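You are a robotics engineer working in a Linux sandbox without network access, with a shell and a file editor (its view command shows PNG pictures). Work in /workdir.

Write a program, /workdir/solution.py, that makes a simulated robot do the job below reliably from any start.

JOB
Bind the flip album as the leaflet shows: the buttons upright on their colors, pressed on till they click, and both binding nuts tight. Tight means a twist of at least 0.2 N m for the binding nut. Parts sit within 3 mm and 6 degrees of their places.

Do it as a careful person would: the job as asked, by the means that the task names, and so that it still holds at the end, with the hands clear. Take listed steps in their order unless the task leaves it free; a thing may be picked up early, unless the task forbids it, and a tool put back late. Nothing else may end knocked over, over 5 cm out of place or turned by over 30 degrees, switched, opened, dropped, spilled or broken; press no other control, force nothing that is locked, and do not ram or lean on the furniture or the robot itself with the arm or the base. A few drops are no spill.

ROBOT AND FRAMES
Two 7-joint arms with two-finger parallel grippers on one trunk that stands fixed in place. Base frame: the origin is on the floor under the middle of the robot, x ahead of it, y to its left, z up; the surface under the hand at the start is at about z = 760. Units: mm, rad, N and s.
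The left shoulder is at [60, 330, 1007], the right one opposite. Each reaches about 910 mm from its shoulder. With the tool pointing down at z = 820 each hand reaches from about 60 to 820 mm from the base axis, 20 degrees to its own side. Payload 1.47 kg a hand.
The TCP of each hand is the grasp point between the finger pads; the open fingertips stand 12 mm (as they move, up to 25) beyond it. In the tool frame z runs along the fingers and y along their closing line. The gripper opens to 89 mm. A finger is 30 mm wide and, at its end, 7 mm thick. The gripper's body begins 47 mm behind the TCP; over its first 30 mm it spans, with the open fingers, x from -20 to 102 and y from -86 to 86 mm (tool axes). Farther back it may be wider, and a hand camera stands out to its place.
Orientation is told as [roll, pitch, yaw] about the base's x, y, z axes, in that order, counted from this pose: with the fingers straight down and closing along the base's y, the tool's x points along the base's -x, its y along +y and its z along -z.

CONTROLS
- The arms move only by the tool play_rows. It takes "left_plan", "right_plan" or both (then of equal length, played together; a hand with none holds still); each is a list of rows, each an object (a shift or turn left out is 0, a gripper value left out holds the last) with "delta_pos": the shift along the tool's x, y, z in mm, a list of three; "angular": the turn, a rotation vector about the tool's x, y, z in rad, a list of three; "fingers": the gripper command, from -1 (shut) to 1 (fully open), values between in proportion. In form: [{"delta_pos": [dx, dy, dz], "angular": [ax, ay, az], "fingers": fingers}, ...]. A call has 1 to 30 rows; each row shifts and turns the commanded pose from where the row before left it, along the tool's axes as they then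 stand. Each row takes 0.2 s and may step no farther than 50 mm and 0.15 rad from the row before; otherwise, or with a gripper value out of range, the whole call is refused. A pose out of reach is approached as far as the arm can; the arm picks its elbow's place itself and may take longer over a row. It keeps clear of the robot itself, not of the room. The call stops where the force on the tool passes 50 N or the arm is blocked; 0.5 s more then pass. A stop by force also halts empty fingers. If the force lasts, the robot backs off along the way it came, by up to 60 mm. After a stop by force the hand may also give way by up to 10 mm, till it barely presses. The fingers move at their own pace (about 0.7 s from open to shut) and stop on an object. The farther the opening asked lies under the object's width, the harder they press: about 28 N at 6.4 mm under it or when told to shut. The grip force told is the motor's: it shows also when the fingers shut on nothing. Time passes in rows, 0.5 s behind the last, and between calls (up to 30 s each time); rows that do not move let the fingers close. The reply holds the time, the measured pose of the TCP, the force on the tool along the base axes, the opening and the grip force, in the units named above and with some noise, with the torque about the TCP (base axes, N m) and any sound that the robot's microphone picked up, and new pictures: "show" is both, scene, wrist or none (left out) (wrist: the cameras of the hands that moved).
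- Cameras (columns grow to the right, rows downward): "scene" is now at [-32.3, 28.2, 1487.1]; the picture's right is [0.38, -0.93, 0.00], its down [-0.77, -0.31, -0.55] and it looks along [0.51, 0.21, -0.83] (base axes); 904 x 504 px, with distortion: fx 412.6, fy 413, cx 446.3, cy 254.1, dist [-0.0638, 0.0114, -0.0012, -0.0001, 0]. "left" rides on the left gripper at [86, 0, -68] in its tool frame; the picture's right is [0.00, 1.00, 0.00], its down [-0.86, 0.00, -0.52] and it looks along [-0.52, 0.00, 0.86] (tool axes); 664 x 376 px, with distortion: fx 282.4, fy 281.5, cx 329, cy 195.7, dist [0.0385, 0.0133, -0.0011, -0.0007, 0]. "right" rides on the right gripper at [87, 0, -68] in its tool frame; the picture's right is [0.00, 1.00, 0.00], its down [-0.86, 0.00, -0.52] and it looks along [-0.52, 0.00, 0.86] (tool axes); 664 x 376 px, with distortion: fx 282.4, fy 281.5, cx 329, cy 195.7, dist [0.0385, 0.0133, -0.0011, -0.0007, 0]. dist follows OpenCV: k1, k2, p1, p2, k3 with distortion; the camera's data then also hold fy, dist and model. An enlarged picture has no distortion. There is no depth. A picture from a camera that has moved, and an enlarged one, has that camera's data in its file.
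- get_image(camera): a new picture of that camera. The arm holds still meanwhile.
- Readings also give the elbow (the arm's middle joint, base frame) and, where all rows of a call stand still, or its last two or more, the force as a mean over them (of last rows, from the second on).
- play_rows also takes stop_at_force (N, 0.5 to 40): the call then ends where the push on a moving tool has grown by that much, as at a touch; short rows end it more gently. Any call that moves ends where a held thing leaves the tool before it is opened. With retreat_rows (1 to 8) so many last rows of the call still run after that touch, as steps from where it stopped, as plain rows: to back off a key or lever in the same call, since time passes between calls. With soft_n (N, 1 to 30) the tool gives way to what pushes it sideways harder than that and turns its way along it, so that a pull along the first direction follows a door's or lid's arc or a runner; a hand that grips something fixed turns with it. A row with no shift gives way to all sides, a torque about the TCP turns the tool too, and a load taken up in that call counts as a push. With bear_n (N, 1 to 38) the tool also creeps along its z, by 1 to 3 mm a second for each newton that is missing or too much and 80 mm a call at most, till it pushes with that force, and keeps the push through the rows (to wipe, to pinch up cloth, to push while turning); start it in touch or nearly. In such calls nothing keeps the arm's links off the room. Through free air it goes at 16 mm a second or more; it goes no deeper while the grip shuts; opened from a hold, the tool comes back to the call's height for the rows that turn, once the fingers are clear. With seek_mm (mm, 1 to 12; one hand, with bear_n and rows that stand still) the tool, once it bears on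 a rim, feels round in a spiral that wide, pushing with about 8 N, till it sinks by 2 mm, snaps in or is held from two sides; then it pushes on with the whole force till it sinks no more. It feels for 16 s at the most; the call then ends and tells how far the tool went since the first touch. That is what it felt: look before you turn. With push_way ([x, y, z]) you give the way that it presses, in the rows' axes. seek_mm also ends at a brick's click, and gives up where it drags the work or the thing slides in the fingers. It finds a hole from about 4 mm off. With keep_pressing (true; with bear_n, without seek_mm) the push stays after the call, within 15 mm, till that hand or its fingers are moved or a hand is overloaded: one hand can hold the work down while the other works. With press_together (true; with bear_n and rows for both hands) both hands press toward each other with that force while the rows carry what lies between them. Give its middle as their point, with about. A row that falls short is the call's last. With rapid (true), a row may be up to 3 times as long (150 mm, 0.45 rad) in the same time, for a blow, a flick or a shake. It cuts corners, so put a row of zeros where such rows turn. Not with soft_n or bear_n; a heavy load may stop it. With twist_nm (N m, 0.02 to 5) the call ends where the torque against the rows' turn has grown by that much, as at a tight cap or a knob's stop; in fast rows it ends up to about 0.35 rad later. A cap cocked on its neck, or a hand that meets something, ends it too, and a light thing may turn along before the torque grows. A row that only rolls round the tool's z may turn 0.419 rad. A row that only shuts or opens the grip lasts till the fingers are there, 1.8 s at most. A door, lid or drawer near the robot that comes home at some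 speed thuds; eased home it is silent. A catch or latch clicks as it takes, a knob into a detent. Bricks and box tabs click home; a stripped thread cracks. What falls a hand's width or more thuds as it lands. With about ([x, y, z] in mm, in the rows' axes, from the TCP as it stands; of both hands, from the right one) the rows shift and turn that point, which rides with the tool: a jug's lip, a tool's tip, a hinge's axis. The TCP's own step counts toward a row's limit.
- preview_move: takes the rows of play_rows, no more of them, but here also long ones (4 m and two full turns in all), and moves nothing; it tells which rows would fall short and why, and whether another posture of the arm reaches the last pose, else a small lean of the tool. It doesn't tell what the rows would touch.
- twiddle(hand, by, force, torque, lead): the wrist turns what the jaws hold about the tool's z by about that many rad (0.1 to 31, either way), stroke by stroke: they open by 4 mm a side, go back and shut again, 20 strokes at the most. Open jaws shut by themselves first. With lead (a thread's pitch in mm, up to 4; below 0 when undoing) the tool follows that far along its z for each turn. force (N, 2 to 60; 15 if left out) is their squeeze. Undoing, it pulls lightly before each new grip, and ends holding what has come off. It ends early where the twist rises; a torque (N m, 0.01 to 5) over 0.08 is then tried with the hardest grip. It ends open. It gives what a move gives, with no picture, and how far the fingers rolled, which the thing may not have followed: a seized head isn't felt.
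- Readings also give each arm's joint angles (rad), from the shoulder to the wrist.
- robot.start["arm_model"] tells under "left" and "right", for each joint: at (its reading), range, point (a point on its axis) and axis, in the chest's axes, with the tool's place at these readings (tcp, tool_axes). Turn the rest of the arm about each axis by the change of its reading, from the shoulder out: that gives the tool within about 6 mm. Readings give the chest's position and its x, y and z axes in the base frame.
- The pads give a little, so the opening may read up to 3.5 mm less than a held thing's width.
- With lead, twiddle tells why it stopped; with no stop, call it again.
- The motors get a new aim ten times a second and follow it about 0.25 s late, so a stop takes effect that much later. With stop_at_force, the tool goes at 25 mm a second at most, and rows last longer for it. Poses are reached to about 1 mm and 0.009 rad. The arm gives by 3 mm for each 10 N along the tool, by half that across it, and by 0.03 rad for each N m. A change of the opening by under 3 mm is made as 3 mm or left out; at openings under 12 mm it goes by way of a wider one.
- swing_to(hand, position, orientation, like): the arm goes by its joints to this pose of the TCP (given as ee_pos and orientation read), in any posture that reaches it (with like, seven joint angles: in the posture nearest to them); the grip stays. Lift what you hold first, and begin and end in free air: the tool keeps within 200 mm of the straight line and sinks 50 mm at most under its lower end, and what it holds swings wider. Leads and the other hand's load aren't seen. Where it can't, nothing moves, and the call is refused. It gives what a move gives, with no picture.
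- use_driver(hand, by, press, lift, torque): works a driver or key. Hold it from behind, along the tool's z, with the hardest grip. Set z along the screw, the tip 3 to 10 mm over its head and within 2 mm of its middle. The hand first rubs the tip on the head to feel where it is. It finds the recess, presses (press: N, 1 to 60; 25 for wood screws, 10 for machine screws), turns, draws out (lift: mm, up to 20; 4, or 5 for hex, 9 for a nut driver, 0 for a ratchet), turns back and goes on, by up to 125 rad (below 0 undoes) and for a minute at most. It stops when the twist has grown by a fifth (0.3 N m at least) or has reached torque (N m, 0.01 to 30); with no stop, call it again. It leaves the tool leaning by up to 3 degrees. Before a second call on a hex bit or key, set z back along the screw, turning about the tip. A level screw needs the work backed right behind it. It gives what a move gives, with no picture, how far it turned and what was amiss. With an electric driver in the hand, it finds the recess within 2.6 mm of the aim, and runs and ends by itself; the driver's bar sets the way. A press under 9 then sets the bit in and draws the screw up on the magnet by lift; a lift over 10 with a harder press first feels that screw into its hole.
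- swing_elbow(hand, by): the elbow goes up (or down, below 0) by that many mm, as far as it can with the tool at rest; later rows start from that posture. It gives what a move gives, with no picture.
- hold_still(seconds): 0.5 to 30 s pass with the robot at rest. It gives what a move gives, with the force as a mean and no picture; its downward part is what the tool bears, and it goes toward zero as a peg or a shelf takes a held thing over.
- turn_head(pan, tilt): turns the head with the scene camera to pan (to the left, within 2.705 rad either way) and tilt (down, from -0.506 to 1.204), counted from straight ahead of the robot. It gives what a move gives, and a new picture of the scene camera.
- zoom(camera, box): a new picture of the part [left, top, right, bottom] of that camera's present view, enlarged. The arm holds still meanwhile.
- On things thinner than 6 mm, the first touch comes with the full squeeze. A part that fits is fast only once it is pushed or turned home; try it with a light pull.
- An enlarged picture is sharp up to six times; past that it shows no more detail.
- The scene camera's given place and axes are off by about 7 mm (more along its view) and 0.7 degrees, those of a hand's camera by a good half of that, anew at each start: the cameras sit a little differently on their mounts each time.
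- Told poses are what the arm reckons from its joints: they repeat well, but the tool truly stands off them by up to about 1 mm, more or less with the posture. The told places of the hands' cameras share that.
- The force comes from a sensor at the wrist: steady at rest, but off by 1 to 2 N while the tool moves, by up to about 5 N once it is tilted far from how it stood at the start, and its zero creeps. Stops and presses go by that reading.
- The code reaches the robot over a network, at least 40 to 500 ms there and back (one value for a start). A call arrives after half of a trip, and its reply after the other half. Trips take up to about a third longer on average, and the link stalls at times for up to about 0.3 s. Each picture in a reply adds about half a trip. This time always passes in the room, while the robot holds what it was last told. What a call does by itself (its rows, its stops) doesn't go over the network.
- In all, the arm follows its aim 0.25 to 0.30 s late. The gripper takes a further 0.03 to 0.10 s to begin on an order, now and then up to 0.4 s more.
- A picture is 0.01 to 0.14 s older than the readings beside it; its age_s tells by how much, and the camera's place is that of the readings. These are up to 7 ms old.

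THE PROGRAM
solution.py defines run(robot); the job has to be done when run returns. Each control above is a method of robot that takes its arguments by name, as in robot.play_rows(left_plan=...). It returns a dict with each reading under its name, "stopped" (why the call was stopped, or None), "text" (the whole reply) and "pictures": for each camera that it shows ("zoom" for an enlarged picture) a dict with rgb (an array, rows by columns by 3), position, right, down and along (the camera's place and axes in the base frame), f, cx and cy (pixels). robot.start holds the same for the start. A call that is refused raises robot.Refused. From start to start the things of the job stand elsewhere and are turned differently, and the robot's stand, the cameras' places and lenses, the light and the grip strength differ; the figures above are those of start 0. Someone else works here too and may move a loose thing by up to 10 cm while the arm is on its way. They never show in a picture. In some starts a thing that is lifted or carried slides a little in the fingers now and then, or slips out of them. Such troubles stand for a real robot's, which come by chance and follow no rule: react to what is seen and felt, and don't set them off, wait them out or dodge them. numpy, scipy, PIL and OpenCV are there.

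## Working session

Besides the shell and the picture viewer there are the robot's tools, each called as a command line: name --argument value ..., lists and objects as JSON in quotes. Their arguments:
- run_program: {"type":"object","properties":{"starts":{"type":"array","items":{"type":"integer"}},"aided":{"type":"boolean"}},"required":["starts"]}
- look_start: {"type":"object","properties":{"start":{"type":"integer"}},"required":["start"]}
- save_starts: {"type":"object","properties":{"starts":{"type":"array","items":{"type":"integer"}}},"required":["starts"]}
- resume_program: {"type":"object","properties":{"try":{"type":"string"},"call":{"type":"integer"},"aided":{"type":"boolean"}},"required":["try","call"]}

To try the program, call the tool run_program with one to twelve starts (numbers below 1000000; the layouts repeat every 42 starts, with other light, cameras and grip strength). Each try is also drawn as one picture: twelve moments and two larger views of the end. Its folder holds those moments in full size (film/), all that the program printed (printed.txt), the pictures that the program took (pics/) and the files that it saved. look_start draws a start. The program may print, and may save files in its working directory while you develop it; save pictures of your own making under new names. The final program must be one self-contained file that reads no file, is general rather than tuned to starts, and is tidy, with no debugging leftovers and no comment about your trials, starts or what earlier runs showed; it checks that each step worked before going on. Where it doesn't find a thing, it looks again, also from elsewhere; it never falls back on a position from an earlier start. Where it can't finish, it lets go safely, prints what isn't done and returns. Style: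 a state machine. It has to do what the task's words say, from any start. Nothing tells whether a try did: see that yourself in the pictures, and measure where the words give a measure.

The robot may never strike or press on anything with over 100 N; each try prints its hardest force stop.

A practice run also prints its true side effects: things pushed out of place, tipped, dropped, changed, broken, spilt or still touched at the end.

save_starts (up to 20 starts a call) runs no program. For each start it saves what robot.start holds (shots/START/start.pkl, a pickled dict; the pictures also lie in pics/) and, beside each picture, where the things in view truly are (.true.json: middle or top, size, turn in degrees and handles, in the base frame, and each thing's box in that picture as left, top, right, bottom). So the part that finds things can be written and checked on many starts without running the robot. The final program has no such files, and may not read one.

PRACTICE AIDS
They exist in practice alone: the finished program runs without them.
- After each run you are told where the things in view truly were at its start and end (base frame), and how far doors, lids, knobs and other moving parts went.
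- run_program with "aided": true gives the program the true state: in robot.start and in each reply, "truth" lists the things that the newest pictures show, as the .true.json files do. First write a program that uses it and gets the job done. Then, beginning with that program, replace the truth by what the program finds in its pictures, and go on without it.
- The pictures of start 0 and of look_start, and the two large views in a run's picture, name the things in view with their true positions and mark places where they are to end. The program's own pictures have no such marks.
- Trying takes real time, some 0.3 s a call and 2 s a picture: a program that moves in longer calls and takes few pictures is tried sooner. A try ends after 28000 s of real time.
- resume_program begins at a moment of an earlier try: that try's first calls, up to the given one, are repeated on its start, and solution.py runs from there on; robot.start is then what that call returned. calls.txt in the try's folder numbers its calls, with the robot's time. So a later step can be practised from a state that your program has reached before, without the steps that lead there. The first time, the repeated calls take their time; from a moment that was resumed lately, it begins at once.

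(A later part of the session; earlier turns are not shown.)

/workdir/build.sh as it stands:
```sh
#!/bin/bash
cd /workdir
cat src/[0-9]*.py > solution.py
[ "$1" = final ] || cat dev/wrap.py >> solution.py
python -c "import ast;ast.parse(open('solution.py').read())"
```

View /workdir/runs/056_start0/film.png

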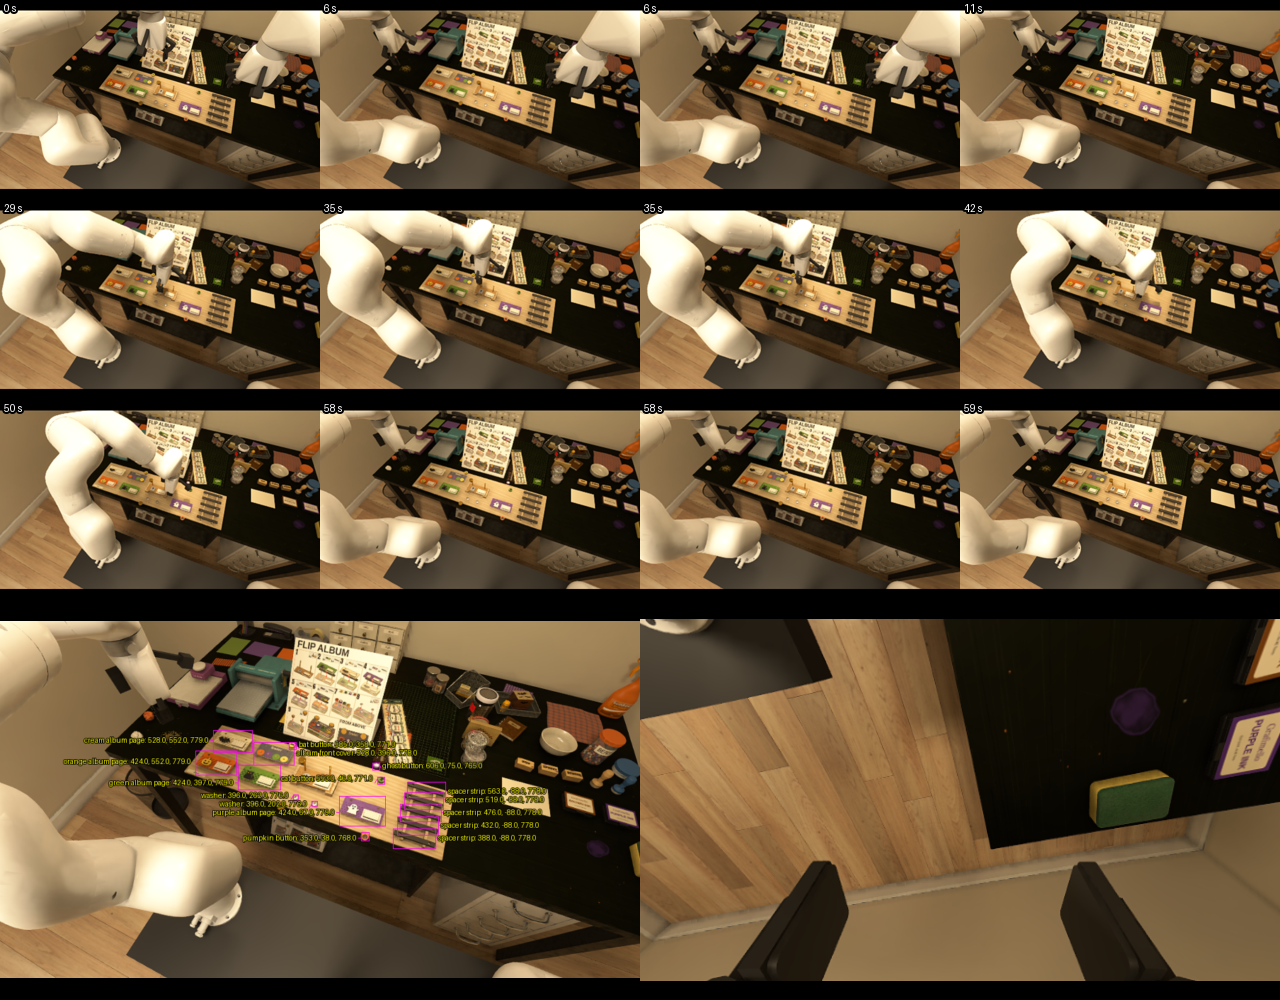

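```bash
cd /workdir && ./build.sh && ls runs/056_start0 runs/056_start0/film
```

```text
runs/056_start0:
calls.txt
film
film.png
log.txt
pics
printed.txt
solution.py

runs/056_start0/film:
00_0s.png
01_6s.png
02_6s.png
03_11s.png
04_29s.png
05_35s.png
06_35s.png
07_42s.png
08_50s.png
09_58s.png
10_58s.png
11_59s.png
```

```bash
cd /workdir && cat src/10_geometry.py src/15_outline.py src/20_view.py
```

```text
# ---------------------------------------------------------------- poses (4 x 4, mm and rad)

def pose(place=(0, 0, 0), turn=(0, 0, 0)):
    """The pose with that origin, turned by that rotation vector."""
    T = np.eye(4)
    T[:3, :3] = cv2.Rodrigues(np.array(turn, float))[0]
    T[:3, 3] = place
    return T


def level(x, y, z, yaw=0.0):
    return pose((x, y, z), (0, 0, yaw))


def shifted(T, by):
    return pose(by) @ T


def turned(T, pivot, turn):
    return pose(pivot, turn) @ shifted(T, -pivot)


def moved(T, points):
    return np.asarray(points, float) @ T[:3, :3].T + T[:3, 3]


def turn_of(T):
    return Rotation.from_matrix(T[:3, :3]).as_rotvec()


def yaw_of(T):
    """The turn about the vertical that is left once the lean of a z-up pose is taken out."""
    return np.arctan2(T[1, 0] - T[0, 1], T[0, 0] + T[1, 1])


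def lean_of(T):
    """The level rotation vector that tips the vertical onto the pose's z."""
    return turn_of(T @ pose(turn=(0, 0, -yaw_of(T))))


def tilt_of(T):
    return np.arccos(np.clip(T[2, 2], -1, 1))


def wrapped(angle):
    return (angle + np.pi) % (2 * np.pi) - np.pi


def apart(A, B):
    """The level distance between two poses."""
    return np.hypot(*(A[:2, 3] - B[:2, 3]))


def levelled(T, z=None):
    return level(T[0, 3], T[1, 3], T[2, 3] if z is None else z, yaw_of(T))


def raised(T, by):
    return shifted(T, (0, 0, by))


def ring(radius, count):
    """Level vectors of that length, evenly all round."""
    return [radius * np.array([np.cos(a), np.sin(a), 0]) for a in np.arange(count) * 2 * np.pi / count]


# ---------------------------------------------------------------- outlines (points, tangents) and solids

def joined(*outlines):
    return tuple(np.vstack(group) for group in zip(*outlines))


def line(a, b, pitch=2.0):
    a, b = np.array(a, float), np.array(b, float)
    length = np.linalg.norm(b - a)
    n = max(1, round(length / pitch))
    return a + (np.arange(n)[:, None] + 0.5) / n * (b - a), np.tile((b - a) / length, (n, 1))


def polygon(corners, pitch=0.55):
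    points = np.array([(*map(float, corner.split(',')), 0) for corner in corners.split()])
    return joined(*(line(a, b, pitch) for a, b in zip(points, np.roll(points, 1, 0))))


def arc(x, y, z, radius, middle=0.0, half=np.pi, pitch=1.0):
    n = max(6, round(2 * half * radius / pitch))
    a = middle + half * (2 * (np.arange(n) + 0.5) / n - 1)
    return (np.c_[x + radius * np.cos(a), y + radius * np.sin(a), np.full(n, z)],
            np.c_[-np.sin(a), np.cos(a), np.zeros(n)])


def box(x, y, z, half_x, half_y, corner=3.0, pitch=2.0, eye=None, depth=0.0):
    """A level rectangle; with eye and depth, the silhouette of the block under it."""
    sides = []
    for s in (-1, 1):
        zx, zy = (z - depth * (eye is not None and s * (eye[k] - (x, y)[k]) > (half_x, half_y)[k]) for k in (0, 1))
        sides += [line((x + s * half_x, y - half_y + corner, zx), (x + s * half_x, y + half_y - corner, zx), pitch),
                  line((x - half_x + corner, y + s * half_y, zy), (x + half_x - corner, y + s * half_y, zy), pitch)]
    return joined(*sides)


def facing(eye, x, y, radius):
    """The middle and the half width (angles) of the side of an upright cylinder that shows from eye."""
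    away = np.hypot(eye[0] - x, eye[1] - y)
    return np.arctan2(eye[1] - y, eye[0] - x), np.arccos(min(0.99, radius / max(away, 1e-6)))


def flanks(eye, x, y, top, bottom, radius):
    """The two lines that bound an upright cylinder as seen from eye."""
    toward, half = facing(eye, x, y, radius)
    spots = [(x + radius * np.cos(toward + s * half), y + radius * np.sin(toward + s * half)) for s in (-1, 1)]
    return joined(*(line((*spot, top), (*spot, bottom), 1.0) for spot in spots))


def drum(eye, radius, top, bottom):
    """The silhouette of a cylinder about the z axis."""
    toward, half = facing(eye, 0, 0, radius)
    rims = [arc(0, 0, z, radius, toward + np.pi, np.pi - half) if shown else arc(0, 0, z, radius, toward, half)
            for z, shown in ((top, eye[2] > top), (bottom, eye[2] < bottom))]
    return joined(*rims, flanks(eye, 0, 0, top, bottom, radius))


def knurl(z, radius, middle=0.0, half=np.pi):
    """A toothed rim about the z axis."""
    a = np.arange(2 * NUT_TEETH + 1) * np.pi / NUT_TEETH
    corners = radius * (1 - 0.045 * (np.arange(len(a)) % 2))[:, None] * np.c_[np.cos(a), np.sin(a), 0 * a] + (0, 0, z)
    sides, shown = np.diff(corners, axis=0), np.abs(wrapped(a[1:] - middle)) <= half
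    return (corners[:-1] + sides / 2)[shown], (sides / np.linalg.norm(sides, axis=1, keepdims=True))[shown]


def unhidden(outline, eye, drums, ways=(1,)):
    """What shows of an outline from eye past these cylinders (radius, top, bottom) about the z axis.
    With ways (1, -1), what stands in front of them is left out as well: their silhouette remains."""
    points, tangents = outline
    rays = (eye - points) / np.linalg.norm(eye - points, axis=1, keepdims=True)
    x, y, z = (points + np.outer(ways, np.r_[0.6, span(1.3, 26, 1.5)]).reshape(-1, 1, 1) * rays).T
    hidden = np.any([(np.hypot(x, y) < radius) & (z < top) & (z > bottom) for radius, top, bottom in drums], axis=(0, 2))
    return points[~hidden], tangents[~hidden]


def span(low, high, pitch):
    return np.linspace(low, high, int(np.ceil(abs(high - low) / pitch)) + 1)


def lattice(xs, ys, zs):
    return np.stack(np.meshgrid(xs, ys, zs), -1).reshape(-1, 3)


def block(x, y, half_x, half_y, top, bottom=None):
    """Points that fill a block."""
    return lattice(span(x - half_x, x + half_x, 0.9), span(y - half_y, y + half_y, 0.9),
                   span(top, top if bottom is None else bottom, 3.0))


def cylinder(x, y, radius, top, bottom=None):
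    points = block(x, y, radius, radius, top, bottom)
    return points[np.hypot(points[:, 0] - x, points[:, 1] - y) <= radius + 0.2]


# ---------------------------------------------------------------- pictures and edge fitting

def told_camera(picture):
    u, _, v = np.linalg.svd(np.array([picture['right'], picture['down'], picture['along']]).T)
    T = pose(picture['position'])
    T[:3, :3] = u @ v
    return T


class View:
    """A picture, free of distortion, and the pose of the camera that took it."""

    def __init__(self, picture, camera=None):
        self.camera = told_camera(picture) if camera is None else camera
        self.f = picture['f']
        self.centre = np.array([picture['cx'], picture['cy']])
        self.rgb = np.ascontiguousarray(picture['rgb'])
        if picture.get('dist') is not None:
            lens = np.array([[self.f, 0, picture['cx']], [0, self.f, picture['cy']], [0, 0, 1]])
            actual = lens.copy()
            actual[1, 1] = picture.get('fy', self.f)
            self.rgb = cv2.undistort(self.rgb, actual, np.array(picture['dist'], float), None, lens)
        self.size = np.array(self.rgb.shape[1::-1])
        self.tone = toned(self.rgb, 1.0)
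        self.hidden = np.zeros(self.rgb.shape[:2], np.uint8)

    def project(self, points):
        d = (np.asarray(points, float) - self.camera[:3, 3]) @ self.camera[:3, :3]
        return d[..., :2] / np.maximum(d[..., 2:], 1.0) * self.f + self.centre

    def shows(self, uv, border=3):
        inside = np.all((uv >= border) & (uv < self.size - 1 - border), axis=-1)
        u, v = np.moveaxis(np.clip(uv, 0, self.size - 1).astype(int), -1, 0)
        return inside & (self.hidden[v, u] == 0)

    def hide(self, points):
        hull = cv2.convexHull(np.clip(self.project(points), -1e4, 1e4).astype(np.int32))
        cv2.fillConvexPoly(self.hidden, hull, 1)

    def slid(self, T, z):
        """The pose that looks the same as T but lies at height z."""
        ray = T[:3, 3] - self.camera[:3, 3]
        return shifted(T, ray * (z - T[2, 3]) / ray[2])

    def mm_per_pixel(self, point):
        return (point - self.camera[:3, 3]) @ self.camera[:3, 2] / self.f

    def flattened(self, T, half, step):
        """The plane z = 0 of T as seen from above (rows along x, columns along y), and where it shows."""
        xs, ys = (np.arange(-round(h / step), round(h / step) + 1) * step for h in half)
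        uv = self.project(moved(T, np.stack(np.broadcast_arrays(xs[:, None], ys[None], 0.0), -1)))
        shrink = step / self.mm_per_pixel(T[:3, 3])
        source = cv2.GaussianBlur(self.rgb, (0, 0), 0.35 * shrink) if shrink > 1.5 else self.rgb
        flat = cv2.remap(source, uv.astype(np.float32), None, cv2.INTER_LINEAR, borderMode=cv2.BORDER_REPLICATE)
        return flat, self.shows(uv)

    def edges(self, points, tangents, reach):
        """For each model point: the image normal, the offset along it to the best edge, whether the
        point is in sight, and how clear that edge is (0 to 1)."""
        uv = self.project(points)
        along = self.project(points + 0.01 * tangents) - uv
        along /= np.linalg.norm(along, axis=1, keepdims=True) + 1e-12
        normal = along[:, ::-1] * (1, -1)
        steps = np.arange(-reach - 1.5, reach + 1.6, 0.5)
        line = uv[:, None] + steps[None, :, None] * normal[:, None]
        profile = np.mean([cv2.remap(self.tone, (line + k * along[:, None]).astype(np.float32), None,
                                     cv2.INTER_LINEAR, borderMode=cv2.BORDER_REPLICATE)
                           for k in (-3, -1.5, 0, 1.5, 3)], axis=0)
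        slope = np.linalg.norm(profile[:, 2:] - profile[:, :-2], axis=2)
        steps, middle = steps[2:-2], slope[:, 1:-1]
        peak = (middle >= slope[:, :-2]) & (middle >= slope[:, 2:]) & (middle > FAINTEST_EDGE)
        merit = peak * np.sqrt(middle) * np.exp(-(steps / reach) ** 2)
        i, j = np.arange(len(uv)), merit.argmax(1)
        a, b, c = slope[i, j], slope[i, j + 1], slope[i, j + 2]
        offset = steps[j] + np.clip(0.25 * (a - c) / np.minimum(a - 2 * b + c, -1e-6), -0.5, 0.5)
        shown = self.shows(uv)
        return normal, offset, shown, (shown & (merit[i, j] > 0)) * b * b / (b * b + FAIR_EDGE ** 2)


def toned(rgb, blur):
    """Brightness on a scale on which edges in shadow count nearly as much as lit ones."""
    return cv2.GaussianBlur(16 * np.sqrt(rgb.astype(np.float32) + 4), (0, 0), blur)


def refine(views, outline, T, spread, reaches):
    """Fits the pose T of an outline to the edges in the views.

    outline(view, eye) gives points and tangents in the thing's frame; spread tells how far T may be off
    (three shifts, three turns); reaches are the search widths in mm. Returns the pose and the share of
    the outline that lies on edges.
    """
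    spread = np.array(spread, float)
    nudges = np.eye(6) * (0.05, 0.05, 0.05, 0.001, 0.001, 0.001)
    x = np.zeros(6)
    for reach in (*reaches, reaches[-1]):
        now, columns = T @ pose(x[:3], x[3:]), []
        for view in views:
            points, tangents = outline(view, moved(np.linalg.inv(now), view.camera[:3, 3]))
            pixels = max(2.0, reach / view.mm_per_pixel(now[:3, 3]))
            normal, *found = view.edges(moved(now, points), tangents @ now[:3, :3].T, pixels)
            uv = view.project(moved(now, points))
            slopes = [((view.project(moved(T @ pose(*np.split(x + n, 2)), points)) - uv) * normal).sum(1) / n.max()
                      for n in nudges]
            columns.append((np.array(slopes).T, *found))
        J, gap, shown, clear = map(np.concatenate, zip(*columns))
        if clear.sum() < 8:
            return T, 0.0
        step, scale = np.zeros(6), max(0.5, pixels / 4)
        for _ in range(6):
            weight = clear / (scale ** 2 + (gap - J @ step) ** 2)
            step = np.linalg.solve(J.T @ (J * weight[:, None]) + np.diag(spread ** -2),
                                   J.T @ (gap * weight) - x / spread ** 2)
        x += step
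    on_edge = np.abs(gap - J @ step) < max(1.0, 0.15 / views[0].mm_per_pixel(T[:3, 3]))
    return T @ pose(x[:3], x[3:]), clear[on_edge].sum() / shown.sum()


def edge_field(flat, shown):
    """Edge directions (as the cosine and sine of the doubled angle), at about equal weight for all edges."""
    tone = toned(flat, 0.7)
    dx, dy = (cv2.Sobel(tone, cv2.CV_32F, *order, scale=1 / 8) for order in ((0, 1), (1, 0)))
    weight = cv2.erode(shown.astype(np.uint8), np.ones((5, 5))) / ((dx * dx + dy * dy).sum(2) + CLEAR_EDGE ** 2)
    return [cv2.GaussianBlur((c.sum(2) * weight).astype(np.float32), (0, 0), 0.7)
            for c in (dx * dx - dy * dy, 2 * dx * dy)]


def match(field, step, outline, yaws, eye):
    """How well an outline, as it looks from eye, fits at each cell of an edge field, and at which yaw best."""
    best, best_yaw = np.full(field[0].shape, -1, np.float32), np.zeros(field[0].shape, np.float32)
    for yaw in yaws:
        spun = level(0, 0, 0, yaw)
        points, tangents = (a @ spun[:3, :3].T for a in outline(eye @ spun[:3, :3]))
        flat, ahead = ((eye + (p - eye) * eye[2] / (eye[2] - p[:, 2:]))[:, :2]
                       for p in (points, points + 0.01 * tangents))
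        angle = 2 * np.arctan2(*(ahead - flat).T[::-1]) + np.pi
        cells = np.round(flat / step).astype(int)
        half = np.abs(cells).max(0)
        score = 0
        for channel, weights in zip(field, (np.cos(angle), np.sin(angle))):
            kernel = np.zeros(2 * half + 1, np.float32)
            np.add.at(kernel, tuple((cells + half).T), weights / len(points))
            score = score + cv2.filter2D(channel, -1, kernel, borderType=cv2.BORDER_CONSTANT)
        best_yaw[score > best] = yaw
        best = np.maximum(best, score)
    return best, best_yaw


def peaks(score, step, gap, count):
    """The highest places of a map, at least gap mm apart, as (score, x, y, cell) counted from its middle."""
    score, found = score.copy(), []
    for _ in range(count):
        cell = np.unravel_index(score.argmax(), score.shape)
        found.append((float(score[cell]), *((np.array(cell) - np.array(score.shape) // 2) * step), cell))
        cv2.circle(score, (int(cell[1]), int(cell[0])), int(gap / step), -9.0, -1)
    return found


def candidates(view, outline, guesses, within, yaws, step, count):
    """Searches round each guessed pose, in its plane, for so many matches. Returns their poses, best first."""
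    finds = []
    for guess in guesses:
        eye = moved(np.linalg.inv(guess), view.camera[:3, 3])
        extent = np.max([np.abs(moved(level(0, 0, 0, yaw), outline(eye)[0])) for yaw in yaws], axis=(0, 1))
        field = edge_field(*view.flattened(guess, extent[:2] + extent[2] + within + 2, step))
        score, yaw = match(field, step, outline, yaws, eye)
        near = tuple(slice(n // 2 - int(within / step), n // 2 + int(within / step) + 1) for n in score.shape)
        finds += [(value, guess @ level(x, y, 0, yaw[near][cell]))
                  for value, x, y, cell in peaks(score[near], step, 4 * step, count)]
    return [T for _, T in sorted(finds, key=lambda find: -find[0])]


def polished(view, outline, T, spread, step):
    """Fits a match that was found on a grid of that step. Returns pose and score."""
    return refine([view], lambda _, eye: outline(eye), T, spread, step * np.array([2.0, 1.4, 0.9, 0.7]))


def locate(view, outline, guesses, within, yaws, spread, step=0.6, tries=3):
    """The best fit (pose and score) round the guessed poses."""
    finds = candidates(view, outline, guesses, within, yaws, step, max(2, tries // len(guesses)))
    return max((polished(view, outline, T, spread, step) for T in finds[:tries]), key=lambda fit: fit[1])
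```

```bash
cd /workdir && cat src/30_parts.py src/35_bench.py
```

```text
# ---------------------------------------------------------------- the kinds of parts
# A part's frame lies in the middle of its top face, with x toward the posts once it is in the album.
# Colours are shares of red and green (red, green and blue add up to 3) next to those of the board's wood,
# in dim and in bright light.

# A way to hold a part: the point between the pads, the tool's headings, the part's width there, how far
# the fingertips may go beyond that point, how far the tool may stand off it sideways, a penalty, and how
# far the tool may be pitched from straight down.
PITCHES = (0, *(sign * pitch for pitch in (0.08, 0.18, 0.3, 0.45, 0.6, 0.75) for sign in (1, -1)))
Hold = namedtuple('Hold', 'centre headings width depths offsets cost pitches', defaults=[PITCHES])
RIGHTING = np.array([0.5, 0.6])  # a part picked up with the tool pitched so far can be given a quarter turn,
FLIPPING = np.pi - np.array([0.6, 0.68])  # and with it pitched so far a thin one can be tipped over from upside down
OVERTURNED = (np.pi / 2, -np.pi / 2, np.pi)
ACROSS, ALONG = (np.pi / 2, -np.pi / 2), (0.0, np.pi)
ALL_ROUND, HALF_ROUND = np.radians(np.arange(0, 360, 15)), np.radians(np.arange(0, 180, 3))
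FINE_SWINGS = np.linspace(-0.28, 0.28, 15)
BARE_CARD = ((1.02, 0.99),)     # the colour of a sheet's underside


def unlike(shades, colour):
    return np.min([np.linalg.norm(colour - shade, axis=-1) for shade in shades], axis=0)


class Kind:
    """Each kind gives its outline(eye); a round one that for standing upright, and its shape(eye) from any side."""
    round = False
    period = 2 * np.pi          # the turn after which it looks the same
    seat_turns = (0.0,)         # the turns at which it may go into the album
    leans = ring(0.14, 4)       # how it may lie when it doesn't lie level
    topples = ()                # the tilts at which a round one lies when it is overturned,
    props = (0, 0.52)           # and by how much it may be propped up from those
    rights_itself = 0.0         # the greatest tilt from which it falls upright when it is let go
    spin = 0.45                 # how far it may turn as it falls
    swings = (0, -0.15, 0.15, -0.3, 0.3)  # how it may turn between the fingers
    seat_tilt = 0.2             # how far the tool may lean when it puts it in place
    seat_margin = 0             # the room that the fingers need there,
    seat_drop = MOST_DROP       # and how far over its place they may let go of it
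    leeway = 3.6                # how far off its place's height it may show
    vagueness = (0.05, 4)       # how far a close view may have its tilt and its height off
    least_score = 0.68
    spread = (2, 2, 3, 0.12, 0.12, 0.1)  # how far a fit may shift and turn it
    riser = holes = np.zeros((0, 3))

    def middle(self, T):
        return moved(T, (0, 0, -self.depth / 2))

    def heights(self, seat):
        """How far over its seat it meets what it goes onto, and how far over it it comes to rest."""
        return POST_HEIGHT + self.depth - seat[2, 3], 0.0

    def seated(self, miss):
        """Whether it counts as in its place when it shows at this pose, counted from there."""
        return np.hypot(*miss[:2, 3]) < 4 and abs(miss[2, 3]) < self.leeway and tilt_of(miss) < 0.1

    def yaws(self, within):
        """The turns to try when its yaw is known to within so much."""
        pitch = min(0.2, self.period / 3) if self.round else 0.035
        return np.arange(-min(within, self.period / 2), min(within, self.period / 2), pitch) + pitch / 2


class Sheet(Kind):
    """A page or the front cover."""
    spread, swings, rights_itself = (2, 2, 3, 0.05, 0.05, 0.03), FINE_SWINGS, 1.35
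    holes = lattice([POST_X], [-POST_Y, POST_Y], [0])

    def __init__(self, name, shades, depth, marks, reliefs, holds=()):
        self.name, self.shades, self.depth = name, shades, depth
        self.edges = joined(box(0, 0, 0, 29, 60), *(arc(*hole, 3.42) for hole in self.holes), marks)
        self.underside = joined(box(0, 0, -depth, 29, 60, pitch=3), *(arc(x, y, -depth, 3.42, pitch=0.5) for x, y, _ in self.holes))
        self.body = np.vstack([block(0, 0, 29, 60, 0, -depth), *reliefs])
        self.riser = block(0, 0, 14, 45, -depth)
        self.holds = [Hold((0, 0, -depth), ACROSS, 58, (3.5, 2), (0, -15, 15, -28, 28), 0),
                      Hold((0, 0, -depth), ACROSS, 58, (-0.3,), (0, -15, 15, -28, 28), MAKESHIFT),
                      Hold((0, 0, 0), ACROSS, 58, (3.5, 2), (-12, 12, -28, 28), 0, FLIPPING), *holds]

    def outline(self, eye):
        return self.edges if eye[2] > 0 else self.underside


def page(name, *shades):
    return Sheet(name, shades, 1.8, joined(box(-9, -28, 0, 16, 26), box(-9, -28, 6, 10.6, 20.6, 1.0)),
                 [block(-9, -28, 12, 22, 6), cylinder(-9.5, 27, 17, 6), block(-11, 27, 12, 22, 6)],
                 [Hold((-9, -22, 3), ACROSS, 21.2, (2.5, 1.5), (0,), 1.5, PITCHES[:5]),
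                  Hold((-9, -28, 3), ALONG, 41.2, (2.5, 1.5), (0, -8, 8, -16, 16), MAKESHIFT, PITCHES[:5])])


class Spacer(Kind):
    name, depth, period, seat_turns = 'spacer', 6.0, np.pi, (0.0, np.pi)
    least_score, spread, swings, spin = 0.75, (2, 2, 3, 0.05, 0.008, 0.03), FINE_SWINGS, 1.0
    body, holes = block(0, 0, 7, 56, 0, -6), lattice([0], [-POST_Y, POST_Y], [0])
    riser = np.vstack([block(0, s * RAIL_Y, 22, 4, -6) for s in (-1, 1)])
    holds = [Hold((0, 0, -3), ACROSS, 14, (2.6, 1.6), (0, -8, 8), 0),
             Hold((0, 0, -3), ACROSS, 14, (2.6, 1.6, 0.6), (0, -16, 16, -30, 30), MAKESHIFT)]

    def outline(self, eye):
        return joined(box(0, 0, 0, 7, 56, 1.0, 1.5, eye, 6.0), *(arc(*hole, 3.45, pitch=0.6) for hole in self.holes))


class Washer(Kind):
    name, round, radius, depth, seat_turns = 'washer', True, 8.5, 3.6, ALL_ROUND
    leans, topples, props = ring(0.3, 4), (np.pi,), (0,)
    seat_margin, vagueness, least_score, rights_itself = 4, (0.15, 5), 0.6, 1.35
    shades = ((0.92, 0.97), (0.8, 0.93))
    body = cylinder(0, 0, 8.5, 0, -3.6)
    riser = np.vstack([cylinder(0, 0, 5.5, -3.6), cylinder(0, 0, 2.5, 4)])
    holds = [Hold((0, 0, -2), ALL_ROUND, 17, (4, 3), (0, -8, 8), 0),
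             Hold((0, 0, -2), ALL_ROUND, 17, (1.3,), (0, -8, 8), MAKESHIFT),
             Hold((0, 0, -2), ALL_ROUND, 17, (4, 3), (0, -8, 8), 0, FLIPPING),
             Hold((0, 0, -2), ALL_ROUND, 17, (1.7,), (0, -8, 8), MAKESHIFT, (np.pi,))]
    rims = joined(*(arc(0, 0, z, radius, pitch=0.6) for z, radius in ((0, 3.42), (-0.74, 8.5), (-3.6, 8.0), (-3.6, 4.22))))

    def yaws(self, within):
        return (0.0,)

    def outline(self, eye):
        return joined(drum(eye, 8.5, -0.74, -3.4), arc(0, 0, -0.74, 8.5, *facing(eye, 0, 0, 8.5)),
                      arc(0, 0, 0, 3.42, pitch=0.6))

    def shape(self, eye):
        return unhidden(joined(self.rims, flanks(eye, 0, 0, -0.74, -3.1, 8.5)), eye, [(7.9, -0.05, -3.55)])


class Button(Kind):
    round, radius, depth = True, 11.0, 10.0
    leans, topples = ring(0.5, 4), (np.pi / 2, np.pi)
    seat_tilt, seat_margin, seat_drop, leeway, least_score = 0.1, 2, -1, 2.2, 0.7
    body = cylinder(0, 0, 11, 0, -10)
    holds = [Hold((0, 0, -5), ACROSS, 22, (3, 1.5, 0), (0, -8, 8), 0),
             Hold((0, 0, -5), ALL_ROUND, 22, (3, 1.5, 0), (0, -8, 8), 0.4),
             Hold((0, 0, -5), ALL_ROUND, 22, (1.5, 0), (-12, 12), MAKESHIFT),
             Hold((0, 0, -5), ALL_ROUND, 22, (-1.3,), (0, -8, 8), MAKESHIFT + 1),
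             Hold((0, 0, -5), ALL_ROUND, 22, (3, 1), (0, 4), 2, np.pi / 2 - RIGHTING),
             Hold((0, 0, -5), ALL_ROUND, 22, (1.5, 0.5), (-4, -8), 0, (np.pi - 0.37,)),
             Hold((0, 0, -5), ALL_ROUND, 22, (3, 1.5, 0), (0, -8, 8), MAKESHIFT, OVERTURNED)]
    rims = joined(*(arc(0, 0, z, radius) for z, radius in ((0, 10.2), (-0.8, 11), (-9.6, 11), (-10, 10.6))))

    def __init__(self, name, shades, peg_y, *icon):
        self.name, self.shades, self.peg_y = name, shades, peg_y
        self.icon = joined(*map(polygon, icon))

    def outline(self, eye):
        return joined(drum(eye, 11, -0.8, -9.6), self.icon)

    def shape(self, eye):
        silhouette = unhidden(joined(self.rims, flanks(eye, 0, 0, -0.8, -9.6, 11)), eye,
                              [(10.93, -0.8, -9.6), (10.15, 0, -10)], (1, -1))
        return joined(silhouette, arc(0, 0, -9.2, 2.7, pitch=0.5)) if eye[2] < -25 else silhouette

    def heights(self, seat):
        return PEG_HEIGHT, PEG_HEIGHT - 0.7


class Nut(Kind):
    name, round, radius, depth, period, seat_turns = 'nut', True, 12.4, 18.0, 2 * np.pi / NUT_TEETH, ALL_ROUND
    leans, topples = ring(0.25, 4), (0.98, np.pi / 2, np.pi)
    seat_tilt, seat_drop, least_score = 0.08, -1, 0.66
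    shades = ((1.42, 1.2), (1.3, 1.18))
    body = np.vstack([cylinder(0, 0, 12.4, 0, -9), cylinder(0, 0, 6, -9, -18)])
    holds = [Hold((0, 0, -4.5), ALL_ROUND, 24.8, (4, 2), (0, -8, 8), 0),
             Hold((0, 0, -4.5), ALL_ROUND, 24.8, (3, 1), (0, 4), 2, np.pi / 2 - RIGHTING),
             Hold((0, 0, -14.5), ALL_ROUND, 12, (0,), (0,), 0, np.pi - RIGHTING),
             Hold((0, 0, -4.5), ALL_ROUND, 24.8, (3, 1.5), (0, -8, 8), MAKESHIFT, OVERTURNED),
             Hold((0, 0, -14.5), ALL_ROUND, 12, (3,), (0, -8, 8), MAKESHIFT, (np.pi,))]
    crown = joined(knurl(0, 11.57), knurl(-1, 12.58))
    rims = joined(crown, knurl(-8.2, 12.58), knurl(-9, 11.57),
                  *(arc(0, 0, z, radius, pitch=0.7) for z, radius in ((-9, 6), (-18, 6), (-18, 4.05))))

    def outline(self, eye):
        toward, half = facing(eye, 0, 0, 12.58)
        return joined(self.crown, knurl(-8.1, 12.58, toward, half - 0.1))

    def shape(self, eye):
        sides = flanks(eye, 0, 0, -1, -8.2, 12.5), flanks(eye, 0, 0, -9, -18, 6)
        return unhidden(joined(self.rims, *sides), eye, [(11.5, 0, -9), (5.9, -9, -18)])

    def heights(self, seat):
        entry, _ = super().heights(seat)
        return entry, entry - NUT_ENTRY


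BUTTONS = [
    Button('pumpkin button', ((1.6, 0.96), (1.4, 0.95), (1.2, 0.95)), 42,
           '-6.8,3.9 -6.8,1.6 -7.4,0 -6.8,-1.6 -6.8,-3.9 -5.4,-5.7 -3.7,-6.6 -1.9,-6.85 0.9,-6.4 2.3,-5.6 3.5,-4.1 '
           '3.6,-1.7 3.9,-1.1 7,-1.6 7.2,0 4,0.8 3.6,1.7 3.5,4.1 2.3,5.6 0.9,6.4 -1.9,6.85 -3.7,6.6 -5.4,5.7',
           '-0.95,-3.95 -0.95,-1.3 1.7,-2.65', '-0.95,3.95 -0.95,1.3 1.7,2.65'),
    Button('ghost button', ((0.85, 0.7), (0.95, 0.72)), 14,
           '-7.4,5.55 -7.4,-5.55 -1.5,-4.6 -0.2,-6.4 1.1,-6.9 1.7,-6.3 1.15,-4.2 4.4,-3.75 5.8,-3.1 7,-1.6 7.4,0 '
           '7,1.6 5.8,3.1 4.4,3.75 1.15,4.2 1.7,6.3 1.1,6.9 -0.2,6.4 -1.5,4.6'),
    Button('cat button', ((0.9, 1.36), (0.93, 1.27)), -14,
           '-7.4,-3.9 -6.5,-4.1 -5.9,-5.9 -2.7,-6.9 0.7,-5.5 0.5,-4 -2.8,-5 -4.9,-4.4 -5.4,-2.8 -3.6,-3.2 -1.8,-3.1 '
           '-0.3,-2.3 0.8,-1 2.4,-2.3 7.3,-2.2 5.6,0.4 5.6,3.2 7.3,5.8 2.4,5.9 0.9,4.6 -0.3,6 -2.4,6.8 -4.1,6.8 '
           '-6,6.1 -7.4,6.1'),
    Button('bat button', ((1.24, 1.22), (1.07, 1.17), (0.9, 1.1)), -42,
           '-0.25,-8.3 4.1,-4.6 1.3,-2.4 0.9,-1.2 4.2,-1 2.6,0 4.2,1 0.9,1.2 1.3,2.4 4.1,4.6 -0.25,8.3 -0.35,6.25 '
           '-3.1,5.15 -1.85,3.45 -4.1,2.15 -3.4,0.9 -4.5,0 -3.4,-0.9 -4.1,-2.15 -1.85,-3.45 -3.1,-5.15 -0.35,-6.25')]
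BACK_COVER = page('back cover', (1.16, 1.04))
SHEETS = [page('green page', (0.91, 1.37)), page('cream page', (0.9, 0.99)),
          page('purple page', (0.85, 0.68)), page('orange page', (1.63, 0.97), (1.4, 0.95)),
          Sheet('front cover', ((0.83, 0.91),), 2.6,
                joined(*(arc(PEG_X, button.peg_y, 0, FIELD_RADIUS, pitch=1.5) for button in BUTTONS)),
                [cylinder(PEG_X, button.peg_y, 2.5, PEG_HEIGHT) for button in BUTTONS],
                [Hold((PEG_X, 0, 2.2), ACROSS, 5, (1.7,), (0,), 2.5, (0,))])]
SPACER, WASHER, NUT = Spacer(), Washer(), Nut()

JIG = np.vstack([block(0, s * 65, 35, 4, 0.5) for s in (-1, 1)]
                + [block(r * 32, s * 58, 3, 11, 0.5) for r in (-1, 1) for s in (-1, 1)]
                + [cylinder(POST_X, s * POST_Y, 3, POST_HEIGHT) for s in (-1, 1)])


def board_outline(eye):
    return box(0, 0, 0, *BOARD_HALF, 5.0, 5.0, eye, BOARD_DEPTH)


def tip_outline(eye):
    """A post's tip: its flat top, the shoulder under its cone, and the thread down to its groove."""
    toward, half = facing(eye, 0, 0, 3)
    shoulder = np.arccos(max(-1.0, -0.6 * eye[2] / max(1.0, np.hypot(*eye[:2]))))
    return joined(arc(0, 0, 0, 2.0, pitch=0.25), arc(0, 0, -1.7, 3, toward, shoulder, 0.6),
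                  flanks(eye, 0, 0, -1.7, -THREAD_LENGTH, 2.95), arc(0, 0, -THREAD_LENGTH, 3, toward, half - 0.2, 0.5))


def field_outline(eye):
    """The rim of the coloured field round a peg."""
    return arc(0, 0, 0, FIELD_RADIUS)


Step = namedtuple('Step', 'kind seat')


def leaflet():
    """The steps of the job: each part and its place in the album's frame."""
    z = 0.0
    for sheet in SHEETS:
        yield Step(SPACER, level(POST_X, 0, z + SPACER.depth))
        z += SPACER.depth + sheet.depth
        yield Step(sheet, level(0, 0, z))
    for button in BUTTONS:
        yield Step(button, level(PEG_X, button.peg_y, z + button.depth))
    for kind in (WASHER, NUT):
        z += kind.depth
        for side in (1, -1):
            yield Step(kind, level(POST_X, side * POST_Y, z))


STEPS = list(leaflet())


# ---------------------------------------------------------------- what is known of the workplace

class Part:
    def __init__(self, kind, T):
        self.kind, self.pose = kind, T
        self.seen_by = []       # the hands that have just measured it from near by,
        self.offset = np.zeros(3)  # and how far off this pose it then showed

    @property
    def middle(self):
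        return self.kind.middle(self.pose)

    @property
    def body(self):
        return moved(self.pose, self.kind.body)


class Relief:
    """The heights of everything round the board, on a grid of 1 mm."""
    HALF = np.array([300, 640])

    def __init__(self, board, wall, points):
        self.board, self.wall, self.frame = board, wall, np.linalg.inv(levelled(board, 0.0))
        x, y = np.ogrid[-self.HALF[0]:self.HALF[0] + 1, -self.HALF[1]:self.HALF[1] + 1]
        on_board = (np.abs(x) <= BOARD_HALF[0]) & (np.abs(y) <= BOARD_HALF[1])
        z = np.maximum(np.where(on_board, BOARD_Z, TABLE_Z), TABLE_Z + (x - wall) / WALL_SLOPE).astype(np.float32)
        np.maximum.at(z, self.cells(points), points[:, 2])
        self.maps = {0: z}

    def cells(self, points):
        cells = np.clip(np.rint(moved(self.frame, points)[..., :2]).astype(int) + self.HALF, 0, 2 * self.HALF)
        return cells[..., 0], cells[..., 1]

    def heights(self, points, margin=0):
        """The greatest height within margin (whole mm) of each point."""
        if margin not in self.maps:
            self.maps[margin] = cv2.dilate(self.maps[0], cv2.getStructuringElement(cv2.MORPH_ELLIPSE, (2 * margin + 1,) * 2))
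        return self.maps[margin][self.cells(points)]

    def room(self, points, margin=0):
        """How far these points may sink before one touches."""
        return (points[..., 2] - self.heights(points, margin)).min(-1)

    def overreach(self, points):
        """How far these points stand in the wall behind the board."""
        local = moved(self.frame, points)
        return max(0.0, (local[:, 0] - WALL_X - WALL_SLOPE * (local[:, 2] - TABLE_Z)).max())


class Bench:
    def __init__(self, board):
        self.board, self.album = board, levelled(board, ALBUM_Z)
        self.risers, self.loose = [], []
        self.clutter = []       # points on other things that are in the way of the step at hand
        self.wall = WALL_X      # is set back where the step at hand can't be done otherwise
        self.registered = False
        self.done = 0           # steps of the leaflet

    def move(self, by):
        """Moves the board with everything on it."""
        self.board, self.album = by @ self.board, by @ self.album
        for part in {*self.risers, *self.loose}:
            part.pose = by @ part.pose

    def seat(self, index=None):
        """A step's part in its place; by default that of the step at hand."""
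        kind, seat = STEPS[self.done if index is None else index]
        return Part(kind, self.album @ seat)

    def bound(self):
        return [Part(BACK_COVER, self.album), *(self.seat(index) for index in range(self.done))]

    def top_sheet(self):
        return [part for part in self.bound() if isinstance(part.kind, Sheet)][-1]

    def marks(self):
        """Where the album is measured for the step at hand: a button's field, or else the tips of the bare posts."""
        seat = self.seat()
        if seat.kind in BUTTONS:
            return [raised(seat.pose, -seat.kind.depth)]
        sides = (-1,) if self.bound()[-1].kind is NUT else (-1, 1)
        return [self.album @ level(POST_X, side * POST_Y, POST_HEIGHT) for side in sides]

    def wanted(self):
        return Counter(step.kind for step in STEPS[self.done:])

    def update(self, part, sighting):
        """Takes over a closer measurement of a loose part; the riser that it lies on goes with it."""
        T, z = sighting.part.pose, RISER_Z + part.kind.depth
        if part in self.risers and tilt_of(T) < 0.12 and abs(T[2, 3] - z) < 4:
            part.pose = sighting.view.slid(levelled(T), z)
        else:
            self.risers = [Part(riser.kind, riser.pose) if riser is part else riser for riser in self.risers]
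            part.pose = settled(sighting, self.relief(without=[part]), 0).pose
        offset = T[:3, 3] - part.pose[:3, 3]
        part.offset = offset * min(0.8, 1.5 / max(abs(offset[2]), 0.1))

    def relief(self, without=(), plus=()):
        parts = [part for part in (*self.bound(), *self.loose, *plus) if part not in without]
        risers = [moved(part.pose, part.kind.riser) for part in self.risers]
        return Relief(self.board, self.wall,
                      np.vstack([moved(self.album, JIG), *(part.body for part in parts), *risers, *self.clutter]))
```

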